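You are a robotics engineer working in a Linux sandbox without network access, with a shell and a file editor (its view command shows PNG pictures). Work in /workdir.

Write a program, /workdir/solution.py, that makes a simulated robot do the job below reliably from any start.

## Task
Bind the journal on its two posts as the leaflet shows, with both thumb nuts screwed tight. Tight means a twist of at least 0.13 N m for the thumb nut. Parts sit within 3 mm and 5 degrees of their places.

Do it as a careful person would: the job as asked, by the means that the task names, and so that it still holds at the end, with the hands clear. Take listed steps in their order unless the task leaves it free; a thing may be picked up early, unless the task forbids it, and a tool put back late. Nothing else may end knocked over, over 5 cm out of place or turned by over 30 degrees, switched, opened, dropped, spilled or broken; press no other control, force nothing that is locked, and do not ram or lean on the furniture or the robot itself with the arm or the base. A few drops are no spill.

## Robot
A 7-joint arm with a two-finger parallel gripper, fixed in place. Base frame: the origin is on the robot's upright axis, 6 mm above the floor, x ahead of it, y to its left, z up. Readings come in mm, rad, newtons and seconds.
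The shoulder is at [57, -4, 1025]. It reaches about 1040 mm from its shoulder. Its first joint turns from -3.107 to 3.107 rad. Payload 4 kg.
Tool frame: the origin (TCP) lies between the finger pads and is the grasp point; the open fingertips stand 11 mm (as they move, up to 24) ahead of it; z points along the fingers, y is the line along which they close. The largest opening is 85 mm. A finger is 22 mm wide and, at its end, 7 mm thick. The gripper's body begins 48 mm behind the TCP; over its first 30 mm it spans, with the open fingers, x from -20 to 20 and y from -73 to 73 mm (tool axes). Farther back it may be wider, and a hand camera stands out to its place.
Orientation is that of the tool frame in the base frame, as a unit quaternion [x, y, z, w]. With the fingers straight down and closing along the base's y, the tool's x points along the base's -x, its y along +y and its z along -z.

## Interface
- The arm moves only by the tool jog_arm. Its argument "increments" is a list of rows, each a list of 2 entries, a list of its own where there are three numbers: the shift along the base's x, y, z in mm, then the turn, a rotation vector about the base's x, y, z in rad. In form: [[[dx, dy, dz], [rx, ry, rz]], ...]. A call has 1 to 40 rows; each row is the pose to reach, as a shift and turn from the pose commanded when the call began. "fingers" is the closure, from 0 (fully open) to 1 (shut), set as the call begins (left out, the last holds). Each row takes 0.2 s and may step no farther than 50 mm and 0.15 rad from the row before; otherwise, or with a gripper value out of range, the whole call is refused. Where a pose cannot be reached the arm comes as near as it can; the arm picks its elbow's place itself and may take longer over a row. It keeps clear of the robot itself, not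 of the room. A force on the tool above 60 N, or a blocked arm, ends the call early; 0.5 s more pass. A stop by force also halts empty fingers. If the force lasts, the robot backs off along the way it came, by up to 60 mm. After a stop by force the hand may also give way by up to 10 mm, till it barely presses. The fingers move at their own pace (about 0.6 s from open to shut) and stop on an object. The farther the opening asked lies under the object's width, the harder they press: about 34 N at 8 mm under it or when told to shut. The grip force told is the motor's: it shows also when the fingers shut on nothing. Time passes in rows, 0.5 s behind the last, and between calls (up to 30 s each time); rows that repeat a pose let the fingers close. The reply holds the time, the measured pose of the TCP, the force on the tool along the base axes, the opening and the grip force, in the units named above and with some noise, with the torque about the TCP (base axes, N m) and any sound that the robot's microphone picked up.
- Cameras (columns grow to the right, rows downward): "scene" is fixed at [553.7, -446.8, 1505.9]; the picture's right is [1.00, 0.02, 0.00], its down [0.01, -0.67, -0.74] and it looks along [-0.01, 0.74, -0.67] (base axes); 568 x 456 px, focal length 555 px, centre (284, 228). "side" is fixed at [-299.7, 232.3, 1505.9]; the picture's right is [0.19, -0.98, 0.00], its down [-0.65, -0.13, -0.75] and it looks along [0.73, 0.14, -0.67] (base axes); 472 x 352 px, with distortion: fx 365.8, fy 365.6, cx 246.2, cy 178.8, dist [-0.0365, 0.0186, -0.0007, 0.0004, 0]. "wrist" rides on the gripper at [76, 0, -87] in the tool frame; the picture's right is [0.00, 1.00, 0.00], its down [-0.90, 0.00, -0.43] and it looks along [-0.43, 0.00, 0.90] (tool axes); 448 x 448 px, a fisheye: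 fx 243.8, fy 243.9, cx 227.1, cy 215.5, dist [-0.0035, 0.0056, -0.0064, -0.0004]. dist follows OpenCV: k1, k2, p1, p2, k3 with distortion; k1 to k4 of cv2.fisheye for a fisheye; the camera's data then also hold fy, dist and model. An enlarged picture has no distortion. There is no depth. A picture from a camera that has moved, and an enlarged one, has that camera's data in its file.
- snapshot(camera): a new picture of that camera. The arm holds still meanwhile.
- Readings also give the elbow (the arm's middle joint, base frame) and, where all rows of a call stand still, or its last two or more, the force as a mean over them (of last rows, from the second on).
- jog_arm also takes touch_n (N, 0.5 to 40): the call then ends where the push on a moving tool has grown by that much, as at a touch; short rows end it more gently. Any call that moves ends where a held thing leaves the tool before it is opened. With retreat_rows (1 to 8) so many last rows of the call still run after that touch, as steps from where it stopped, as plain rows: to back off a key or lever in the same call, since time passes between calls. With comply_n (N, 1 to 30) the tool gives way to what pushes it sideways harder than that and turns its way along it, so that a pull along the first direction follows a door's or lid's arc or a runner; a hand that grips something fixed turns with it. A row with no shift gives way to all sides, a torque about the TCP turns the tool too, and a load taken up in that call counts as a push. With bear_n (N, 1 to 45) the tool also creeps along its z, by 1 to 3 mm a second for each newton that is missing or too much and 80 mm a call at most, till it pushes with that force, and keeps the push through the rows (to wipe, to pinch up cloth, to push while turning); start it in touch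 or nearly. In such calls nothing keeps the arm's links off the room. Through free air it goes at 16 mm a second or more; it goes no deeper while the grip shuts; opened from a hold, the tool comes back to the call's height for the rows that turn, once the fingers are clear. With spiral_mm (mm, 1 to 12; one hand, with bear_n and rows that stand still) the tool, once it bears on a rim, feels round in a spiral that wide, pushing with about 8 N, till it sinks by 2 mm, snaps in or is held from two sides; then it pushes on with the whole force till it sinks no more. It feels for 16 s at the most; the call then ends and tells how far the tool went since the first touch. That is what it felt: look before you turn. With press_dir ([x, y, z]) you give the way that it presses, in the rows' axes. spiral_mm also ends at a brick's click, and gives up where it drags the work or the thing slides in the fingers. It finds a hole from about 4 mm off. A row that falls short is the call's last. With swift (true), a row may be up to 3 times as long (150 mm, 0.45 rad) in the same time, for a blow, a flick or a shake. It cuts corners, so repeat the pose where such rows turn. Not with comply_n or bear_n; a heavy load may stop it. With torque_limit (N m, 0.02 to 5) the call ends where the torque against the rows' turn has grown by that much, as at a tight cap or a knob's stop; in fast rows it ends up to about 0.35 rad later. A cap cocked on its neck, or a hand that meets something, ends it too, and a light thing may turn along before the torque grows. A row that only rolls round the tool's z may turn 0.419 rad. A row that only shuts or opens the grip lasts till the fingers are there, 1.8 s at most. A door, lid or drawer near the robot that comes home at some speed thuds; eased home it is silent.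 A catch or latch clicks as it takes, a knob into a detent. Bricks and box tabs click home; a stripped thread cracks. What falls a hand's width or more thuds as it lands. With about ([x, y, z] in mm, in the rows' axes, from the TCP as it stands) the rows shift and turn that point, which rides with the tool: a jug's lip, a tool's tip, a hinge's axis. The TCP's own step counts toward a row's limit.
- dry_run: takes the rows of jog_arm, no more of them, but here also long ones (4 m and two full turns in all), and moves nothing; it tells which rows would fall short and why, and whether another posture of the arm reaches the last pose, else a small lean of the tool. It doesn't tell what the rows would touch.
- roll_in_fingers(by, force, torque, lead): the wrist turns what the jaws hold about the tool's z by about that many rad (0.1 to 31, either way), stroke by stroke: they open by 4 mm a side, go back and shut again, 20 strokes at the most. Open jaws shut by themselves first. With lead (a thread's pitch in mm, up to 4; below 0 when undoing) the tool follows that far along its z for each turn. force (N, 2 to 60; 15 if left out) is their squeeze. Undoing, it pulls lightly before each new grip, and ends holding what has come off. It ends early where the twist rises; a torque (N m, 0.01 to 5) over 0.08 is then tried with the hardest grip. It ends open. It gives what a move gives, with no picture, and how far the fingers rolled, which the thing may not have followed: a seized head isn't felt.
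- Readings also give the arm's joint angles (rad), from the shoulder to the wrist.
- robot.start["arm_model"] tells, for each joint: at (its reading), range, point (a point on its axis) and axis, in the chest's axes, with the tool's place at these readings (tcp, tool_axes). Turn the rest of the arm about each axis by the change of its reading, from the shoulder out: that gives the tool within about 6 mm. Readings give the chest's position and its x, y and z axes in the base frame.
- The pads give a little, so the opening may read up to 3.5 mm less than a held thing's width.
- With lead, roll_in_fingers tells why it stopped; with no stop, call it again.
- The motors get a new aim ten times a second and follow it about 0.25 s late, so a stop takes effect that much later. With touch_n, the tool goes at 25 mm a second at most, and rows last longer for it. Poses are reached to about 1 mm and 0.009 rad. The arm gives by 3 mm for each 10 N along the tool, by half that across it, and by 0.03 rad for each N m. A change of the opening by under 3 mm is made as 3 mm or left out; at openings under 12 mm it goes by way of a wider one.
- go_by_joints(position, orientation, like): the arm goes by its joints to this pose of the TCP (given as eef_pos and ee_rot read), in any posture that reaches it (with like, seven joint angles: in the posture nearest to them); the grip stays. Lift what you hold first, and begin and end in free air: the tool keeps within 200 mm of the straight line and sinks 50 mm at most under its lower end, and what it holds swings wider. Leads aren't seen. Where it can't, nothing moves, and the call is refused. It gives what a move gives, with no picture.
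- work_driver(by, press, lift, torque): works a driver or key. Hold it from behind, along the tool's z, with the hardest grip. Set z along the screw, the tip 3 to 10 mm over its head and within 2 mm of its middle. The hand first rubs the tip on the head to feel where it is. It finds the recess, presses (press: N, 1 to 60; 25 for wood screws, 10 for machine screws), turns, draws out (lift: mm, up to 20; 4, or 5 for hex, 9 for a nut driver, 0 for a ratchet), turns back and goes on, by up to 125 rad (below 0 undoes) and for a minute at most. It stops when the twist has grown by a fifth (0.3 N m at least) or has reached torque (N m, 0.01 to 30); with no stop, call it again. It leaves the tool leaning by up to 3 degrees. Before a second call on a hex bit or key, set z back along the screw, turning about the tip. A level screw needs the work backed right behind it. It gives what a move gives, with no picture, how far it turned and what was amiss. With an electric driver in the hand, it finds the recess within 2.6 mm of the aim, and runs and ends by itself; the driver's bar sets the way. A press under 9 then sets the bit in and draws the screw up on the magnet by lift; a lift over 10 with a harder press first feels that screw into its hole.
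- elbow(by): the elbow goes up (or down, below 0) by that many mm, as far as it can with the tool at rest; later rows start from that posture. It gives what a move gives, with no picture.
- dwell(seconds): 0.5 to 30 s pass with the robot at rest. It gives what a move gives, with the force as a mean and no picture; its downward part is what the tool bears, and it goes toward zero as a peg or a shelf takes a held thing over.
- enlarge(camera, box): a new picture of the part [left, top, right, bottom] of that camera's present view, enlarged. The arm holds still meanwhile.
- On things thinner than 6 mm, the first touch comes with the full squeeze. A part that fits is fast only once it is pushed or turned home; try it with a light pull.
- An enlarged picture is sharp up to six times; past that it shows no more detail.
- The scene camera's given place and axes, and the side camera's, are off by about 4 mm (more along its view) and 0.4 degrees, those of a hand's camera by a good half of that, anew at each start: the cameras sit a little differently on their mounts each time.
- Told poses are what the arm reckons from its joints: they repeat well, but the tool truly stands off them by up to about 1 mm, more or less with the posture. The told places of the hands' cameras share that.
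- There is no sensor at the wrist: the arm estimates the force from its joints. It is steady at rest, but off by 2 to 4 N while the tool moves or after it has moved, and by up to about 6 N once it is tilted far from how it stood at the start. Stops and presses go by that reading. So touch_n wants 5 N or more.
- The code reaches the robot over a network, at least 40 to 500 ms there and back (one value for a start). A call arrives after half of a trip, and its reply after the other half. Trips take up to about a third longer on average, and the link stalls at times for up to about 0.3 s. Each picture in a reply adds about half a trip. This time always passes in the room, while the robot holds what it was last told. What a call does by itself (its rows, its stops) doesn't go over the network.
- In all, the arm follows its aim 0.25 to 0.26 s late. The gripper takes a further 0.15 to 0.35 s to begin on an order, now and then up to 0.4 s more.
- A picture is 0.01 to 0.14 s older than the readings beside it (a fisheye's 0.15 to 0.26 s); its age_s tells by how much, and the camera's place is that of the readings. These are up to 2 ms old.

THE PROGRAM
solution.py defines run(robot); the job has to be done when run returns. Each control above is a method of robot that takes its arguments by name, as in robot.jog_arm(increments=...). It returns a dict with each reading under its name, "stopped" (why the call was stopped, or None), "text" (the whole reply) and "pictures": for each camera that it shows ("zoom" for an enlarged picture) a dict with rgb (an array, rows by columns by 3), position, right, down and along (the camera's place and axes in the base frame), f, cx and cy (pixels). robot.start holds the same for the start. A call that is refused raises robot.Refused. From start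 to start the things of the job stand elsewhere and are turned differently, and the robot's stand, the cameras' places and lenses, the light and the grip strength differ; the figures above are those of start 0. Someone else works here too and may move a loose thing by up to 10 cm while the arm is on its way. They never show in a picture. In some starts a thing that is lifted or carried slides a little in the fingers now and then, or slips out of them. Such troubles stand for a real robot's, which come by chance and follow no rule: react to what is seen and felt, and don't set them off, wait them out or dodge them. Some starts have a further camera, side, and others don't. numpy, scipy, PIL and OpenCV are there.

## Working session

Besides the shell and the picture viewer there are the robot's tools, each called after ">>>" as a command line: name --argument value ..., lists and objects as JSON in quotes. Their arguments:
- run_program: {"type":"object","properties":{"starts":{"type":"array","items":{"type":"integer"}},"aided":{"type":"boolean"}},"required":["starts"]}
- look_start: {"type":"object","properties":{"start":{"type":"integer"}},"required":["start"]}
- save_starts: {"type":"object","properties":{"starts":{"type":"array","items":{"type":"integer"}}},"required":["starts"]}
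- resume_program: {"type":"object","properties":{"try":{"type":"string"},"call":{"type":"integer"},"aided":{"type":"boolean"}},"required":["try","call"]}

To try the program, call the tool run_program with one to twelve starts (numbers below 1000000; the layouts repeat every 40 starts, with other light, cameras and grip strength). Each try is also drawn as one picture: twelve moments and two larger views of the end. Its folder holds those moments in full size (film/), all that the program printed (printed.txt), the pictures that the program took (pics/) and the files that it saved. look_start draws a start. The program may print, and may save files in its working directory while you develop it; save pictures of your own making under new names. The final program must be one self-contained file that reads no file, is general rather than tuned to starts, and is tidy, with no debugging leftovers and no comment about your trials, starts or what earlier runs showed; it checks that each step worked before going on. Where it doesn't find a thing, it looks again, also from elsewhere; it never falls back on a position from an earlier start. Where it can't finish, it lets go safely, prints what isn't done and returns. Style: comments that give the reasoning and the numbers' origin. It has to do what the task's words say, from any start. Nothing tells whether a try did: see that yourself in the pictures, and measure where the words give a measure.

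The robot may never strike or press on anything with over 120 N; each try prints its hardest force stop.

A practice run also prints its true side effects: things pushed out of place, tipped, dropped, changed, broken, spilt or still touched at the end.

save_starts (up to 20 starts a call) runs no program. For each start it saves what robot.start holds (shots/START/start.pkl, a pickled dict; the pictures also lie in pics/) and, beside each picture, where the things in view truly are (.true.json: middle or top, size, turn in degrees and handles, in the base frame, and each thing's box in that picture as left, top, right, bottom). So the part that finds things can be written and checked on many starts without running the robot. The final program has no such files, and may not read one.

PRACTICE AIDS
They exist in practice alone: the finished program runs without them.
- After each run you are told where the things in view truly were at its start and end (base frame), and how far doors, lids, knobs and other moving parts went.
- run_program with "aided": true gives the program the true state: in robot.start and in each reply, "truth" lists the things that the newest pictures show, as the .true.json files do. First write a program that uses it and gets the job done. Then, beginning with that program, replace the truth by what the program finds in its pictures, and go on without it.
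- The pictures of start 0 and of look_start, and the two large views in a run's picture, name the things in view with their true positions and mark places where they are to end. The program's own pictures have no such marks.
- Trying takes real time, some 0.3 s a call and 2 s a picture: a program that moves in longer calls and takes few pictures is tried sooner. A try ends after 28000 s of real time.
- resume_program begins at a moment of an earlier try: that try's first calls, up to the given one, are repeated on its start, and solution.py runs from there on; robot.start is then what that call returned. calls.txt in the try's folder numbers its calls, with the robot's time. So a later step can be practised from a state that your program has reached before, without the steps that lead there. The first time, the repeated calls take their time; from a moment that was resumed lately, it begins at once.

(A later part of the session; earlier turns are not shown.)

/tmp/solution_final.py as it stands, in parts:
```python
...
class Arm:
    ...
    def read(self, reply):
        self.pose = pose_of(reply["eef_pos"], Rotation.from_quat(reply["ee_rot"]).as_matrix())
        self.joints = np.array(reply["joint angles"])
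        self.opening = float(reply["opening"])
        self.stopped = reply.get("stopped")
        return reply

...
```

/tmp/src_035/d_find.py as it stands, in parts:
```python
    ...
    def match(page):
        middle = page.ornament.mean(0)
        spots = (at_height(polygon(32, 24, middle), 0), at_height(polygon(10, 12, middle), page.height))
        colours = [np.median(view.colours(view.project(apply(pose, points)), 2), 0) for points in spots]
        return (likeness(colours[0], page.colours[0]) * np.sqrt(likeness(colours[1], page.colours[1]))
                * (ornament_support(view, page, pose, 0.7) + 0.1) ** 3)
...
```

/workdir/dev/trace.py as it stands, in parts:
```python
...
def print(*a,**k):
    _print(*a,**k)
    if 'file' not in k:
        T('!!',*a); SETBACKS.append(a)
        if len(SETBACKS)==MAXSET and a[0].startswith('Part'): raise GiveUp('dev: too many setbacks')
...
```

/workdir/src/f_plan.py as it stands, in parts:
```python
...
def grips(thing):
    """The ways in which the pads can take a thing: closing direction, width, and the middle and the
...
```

View /tmp/ends.png

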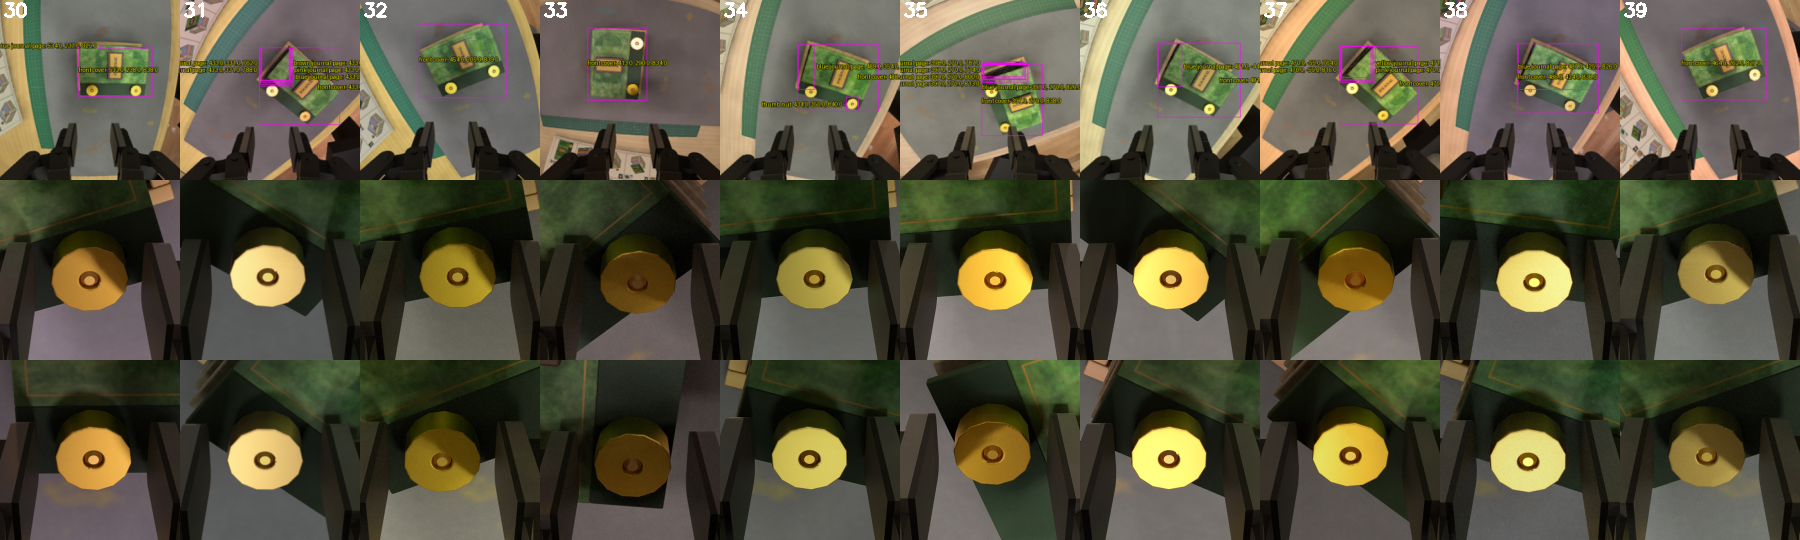

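View /workdir/runs/038_start36/film.png

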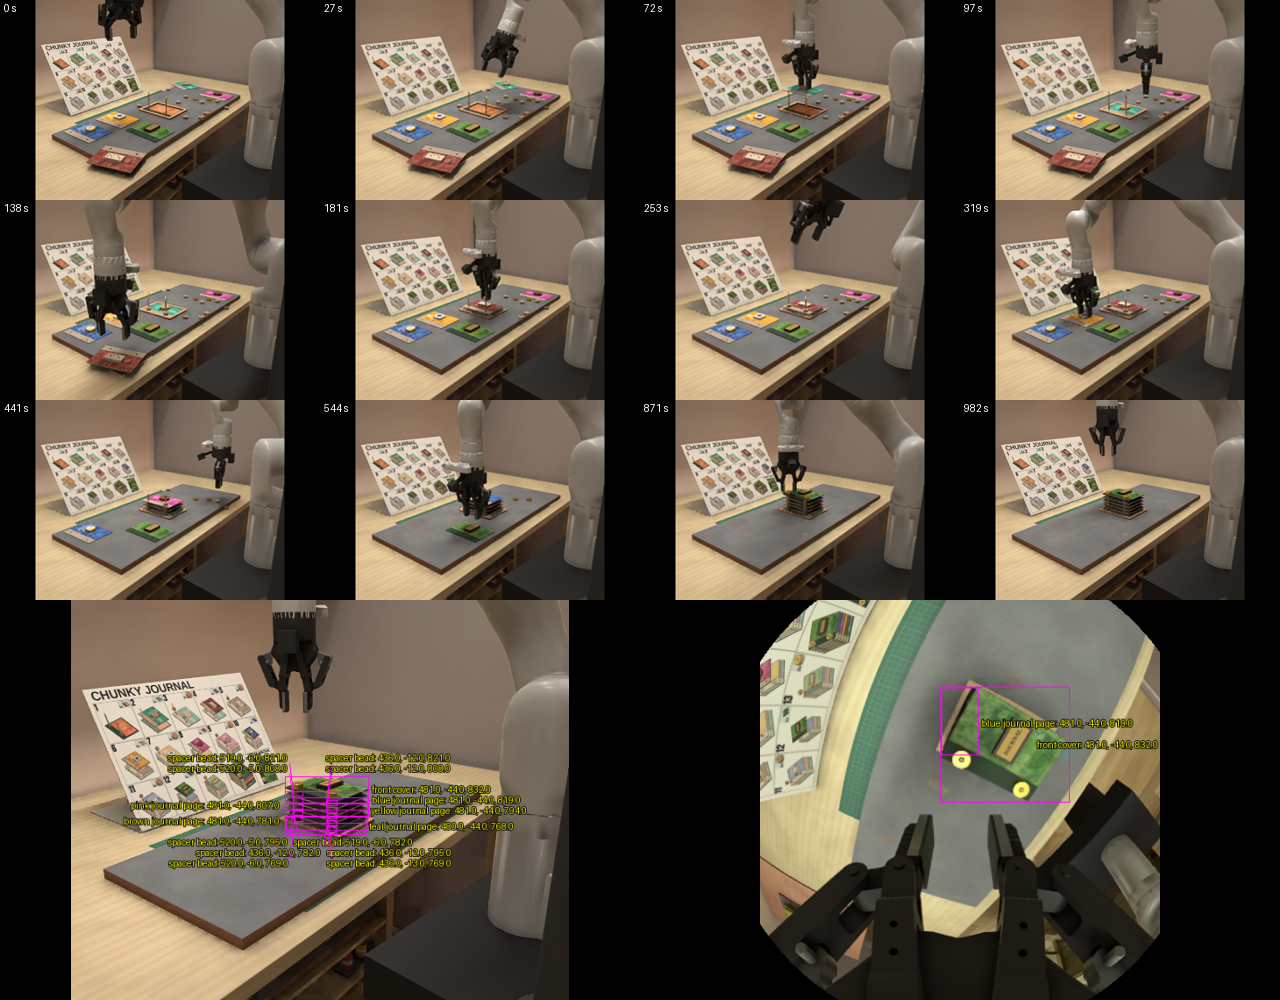

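```bash
cd /workdir; python3 - <<'E'
import cv2,glob,numpy as np,re
rows=[]
for s in (32,36,38):
    d=f'runs/038_start{s}'
    L=[l.split() for l in open(d+'/calls.txt') if re.match(r'\d+ ',l)]; calls=[l[-1] for l in L]
    z=sorted(glob.glob(d+'/pics/*_zoom.png'),key=lambda f:int(f.split('/')[-1].split('_')[0]))
    code=''.join(c[0] for c in calls); last=0
    for m in re.finditer('e{5,}',code):
        if m.start()>80 and m.start()-last>12:
            n=code[:m.start()].count('e'); print(s,m.start(),code[m.start()-26:m.start()],L[m.start()][1])
            ims=[cv2.resize(cv2.imread(f),(170,170),interpolation=cv2.INTER_AREA) for f in z[n-6:n+4]]
            cv2.putText(ims[0],str(s),(3,16),0,0.6,(255,255,255),2); rows.append(np.hstack(ims))
        last=m.end()
cv2.imwrite('/tmp/grips.png',np.vstack(rows))
E
```

```text
32 214 jeejejjjejjejjjjjjjgjejgej 291.1
36 191 ejejejjjejjejjjjjjjgjejgej 242.0
36 232 eeeeeegjjejjjjjjjjjgjejgej 291.5
38 116 ejeejejjjejejjjjjjjgjejgej 142.9
```

View /tmp/grips.png

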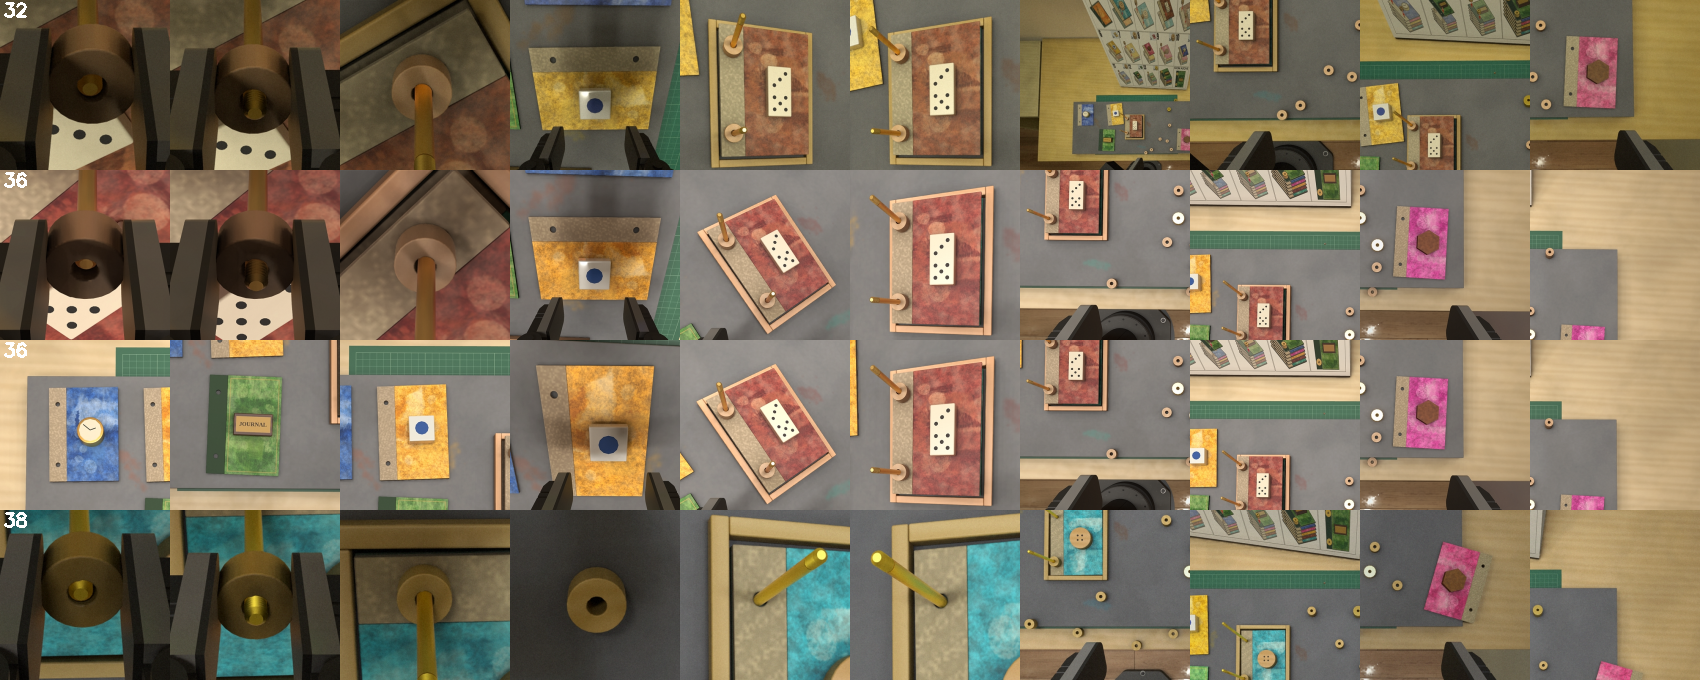

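```bash
cd /workdir; md5sum solution.py runs/038_start3[09]/solution.py; grep -c "truth\|pickle\|open(\|dev:" solution.py; grep "^import\|^from" solution.py; grep -H "^Part" runs/038_start*/printed.txt | cut -c1-130
```

```text
c6beafb2e28524efda4a1f96623fe99e  solution.py
c6beafb2e28524efda4a1f96623fe99e  runs/038_start30/solution.py
c6beafb2e28524efda4a1f96623fe99e  runs/038_start39/solution.py
0
import itertools
from contextlib import suppress
from dataclasses import dataclass
from functools import lru_cache
import cv2
import numpy as np
from scipy.optimize import least_squares
from scipy.spatial.transform import Rotation
runs/038_start32/printed.txt:Part 7: the yellow page isn't in the fingers as planned.
runs/038_start36/printed.txt:Part 7: a move ended early (stopped in row 3: the held thing left the tool; the commanded pose is now
runs/038_start36/printed.txt:Part 7: the yellow page isn't in the fingers as planned.
runs/038_start36/printed.txt:Part 7: a move ended early (out of reach).
runs/038_start38/printed.txt:Part 3: the spacer bead isn't in the fingers as planned.
runs/038_start39/printed.txt:Part 4: a move ended early (stopped in row 5: the held thing left the tool; the commanded pose is now
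runs/038_start39/printed.txt:Part 7: a move ended early (stopped in row 5: the held thing left the tool; the commanded pose is now
```

```bash
cd /workdir && md5sum solution.py /tmp/solution_final.py && python3 -c "import ast;ast.parse(open('solution.py').read());print('parses')" && wc -l solution.py && grep -nE "open\(|np\.load|pickle|imread|imwrite|truth|\.save\(" solution.py; grep -nE "^(import|from) " solution.py
```

```text
c6beafb2e28524efda4a1f96623fe99e  solution.py
c6beafb2e28524efda4a1f96623fe99e  /tmp/solution_final.py
parses
1890 solution.py
14:import itertools
15:from contextlib import suppress
16:from dataclasses import dataclass
17:from functools import lru_cache
19:import cv2
20:import numpy as np
21:from scipy.optimize import least_squares
22:from scipy.spatial.transform import Rotation
```

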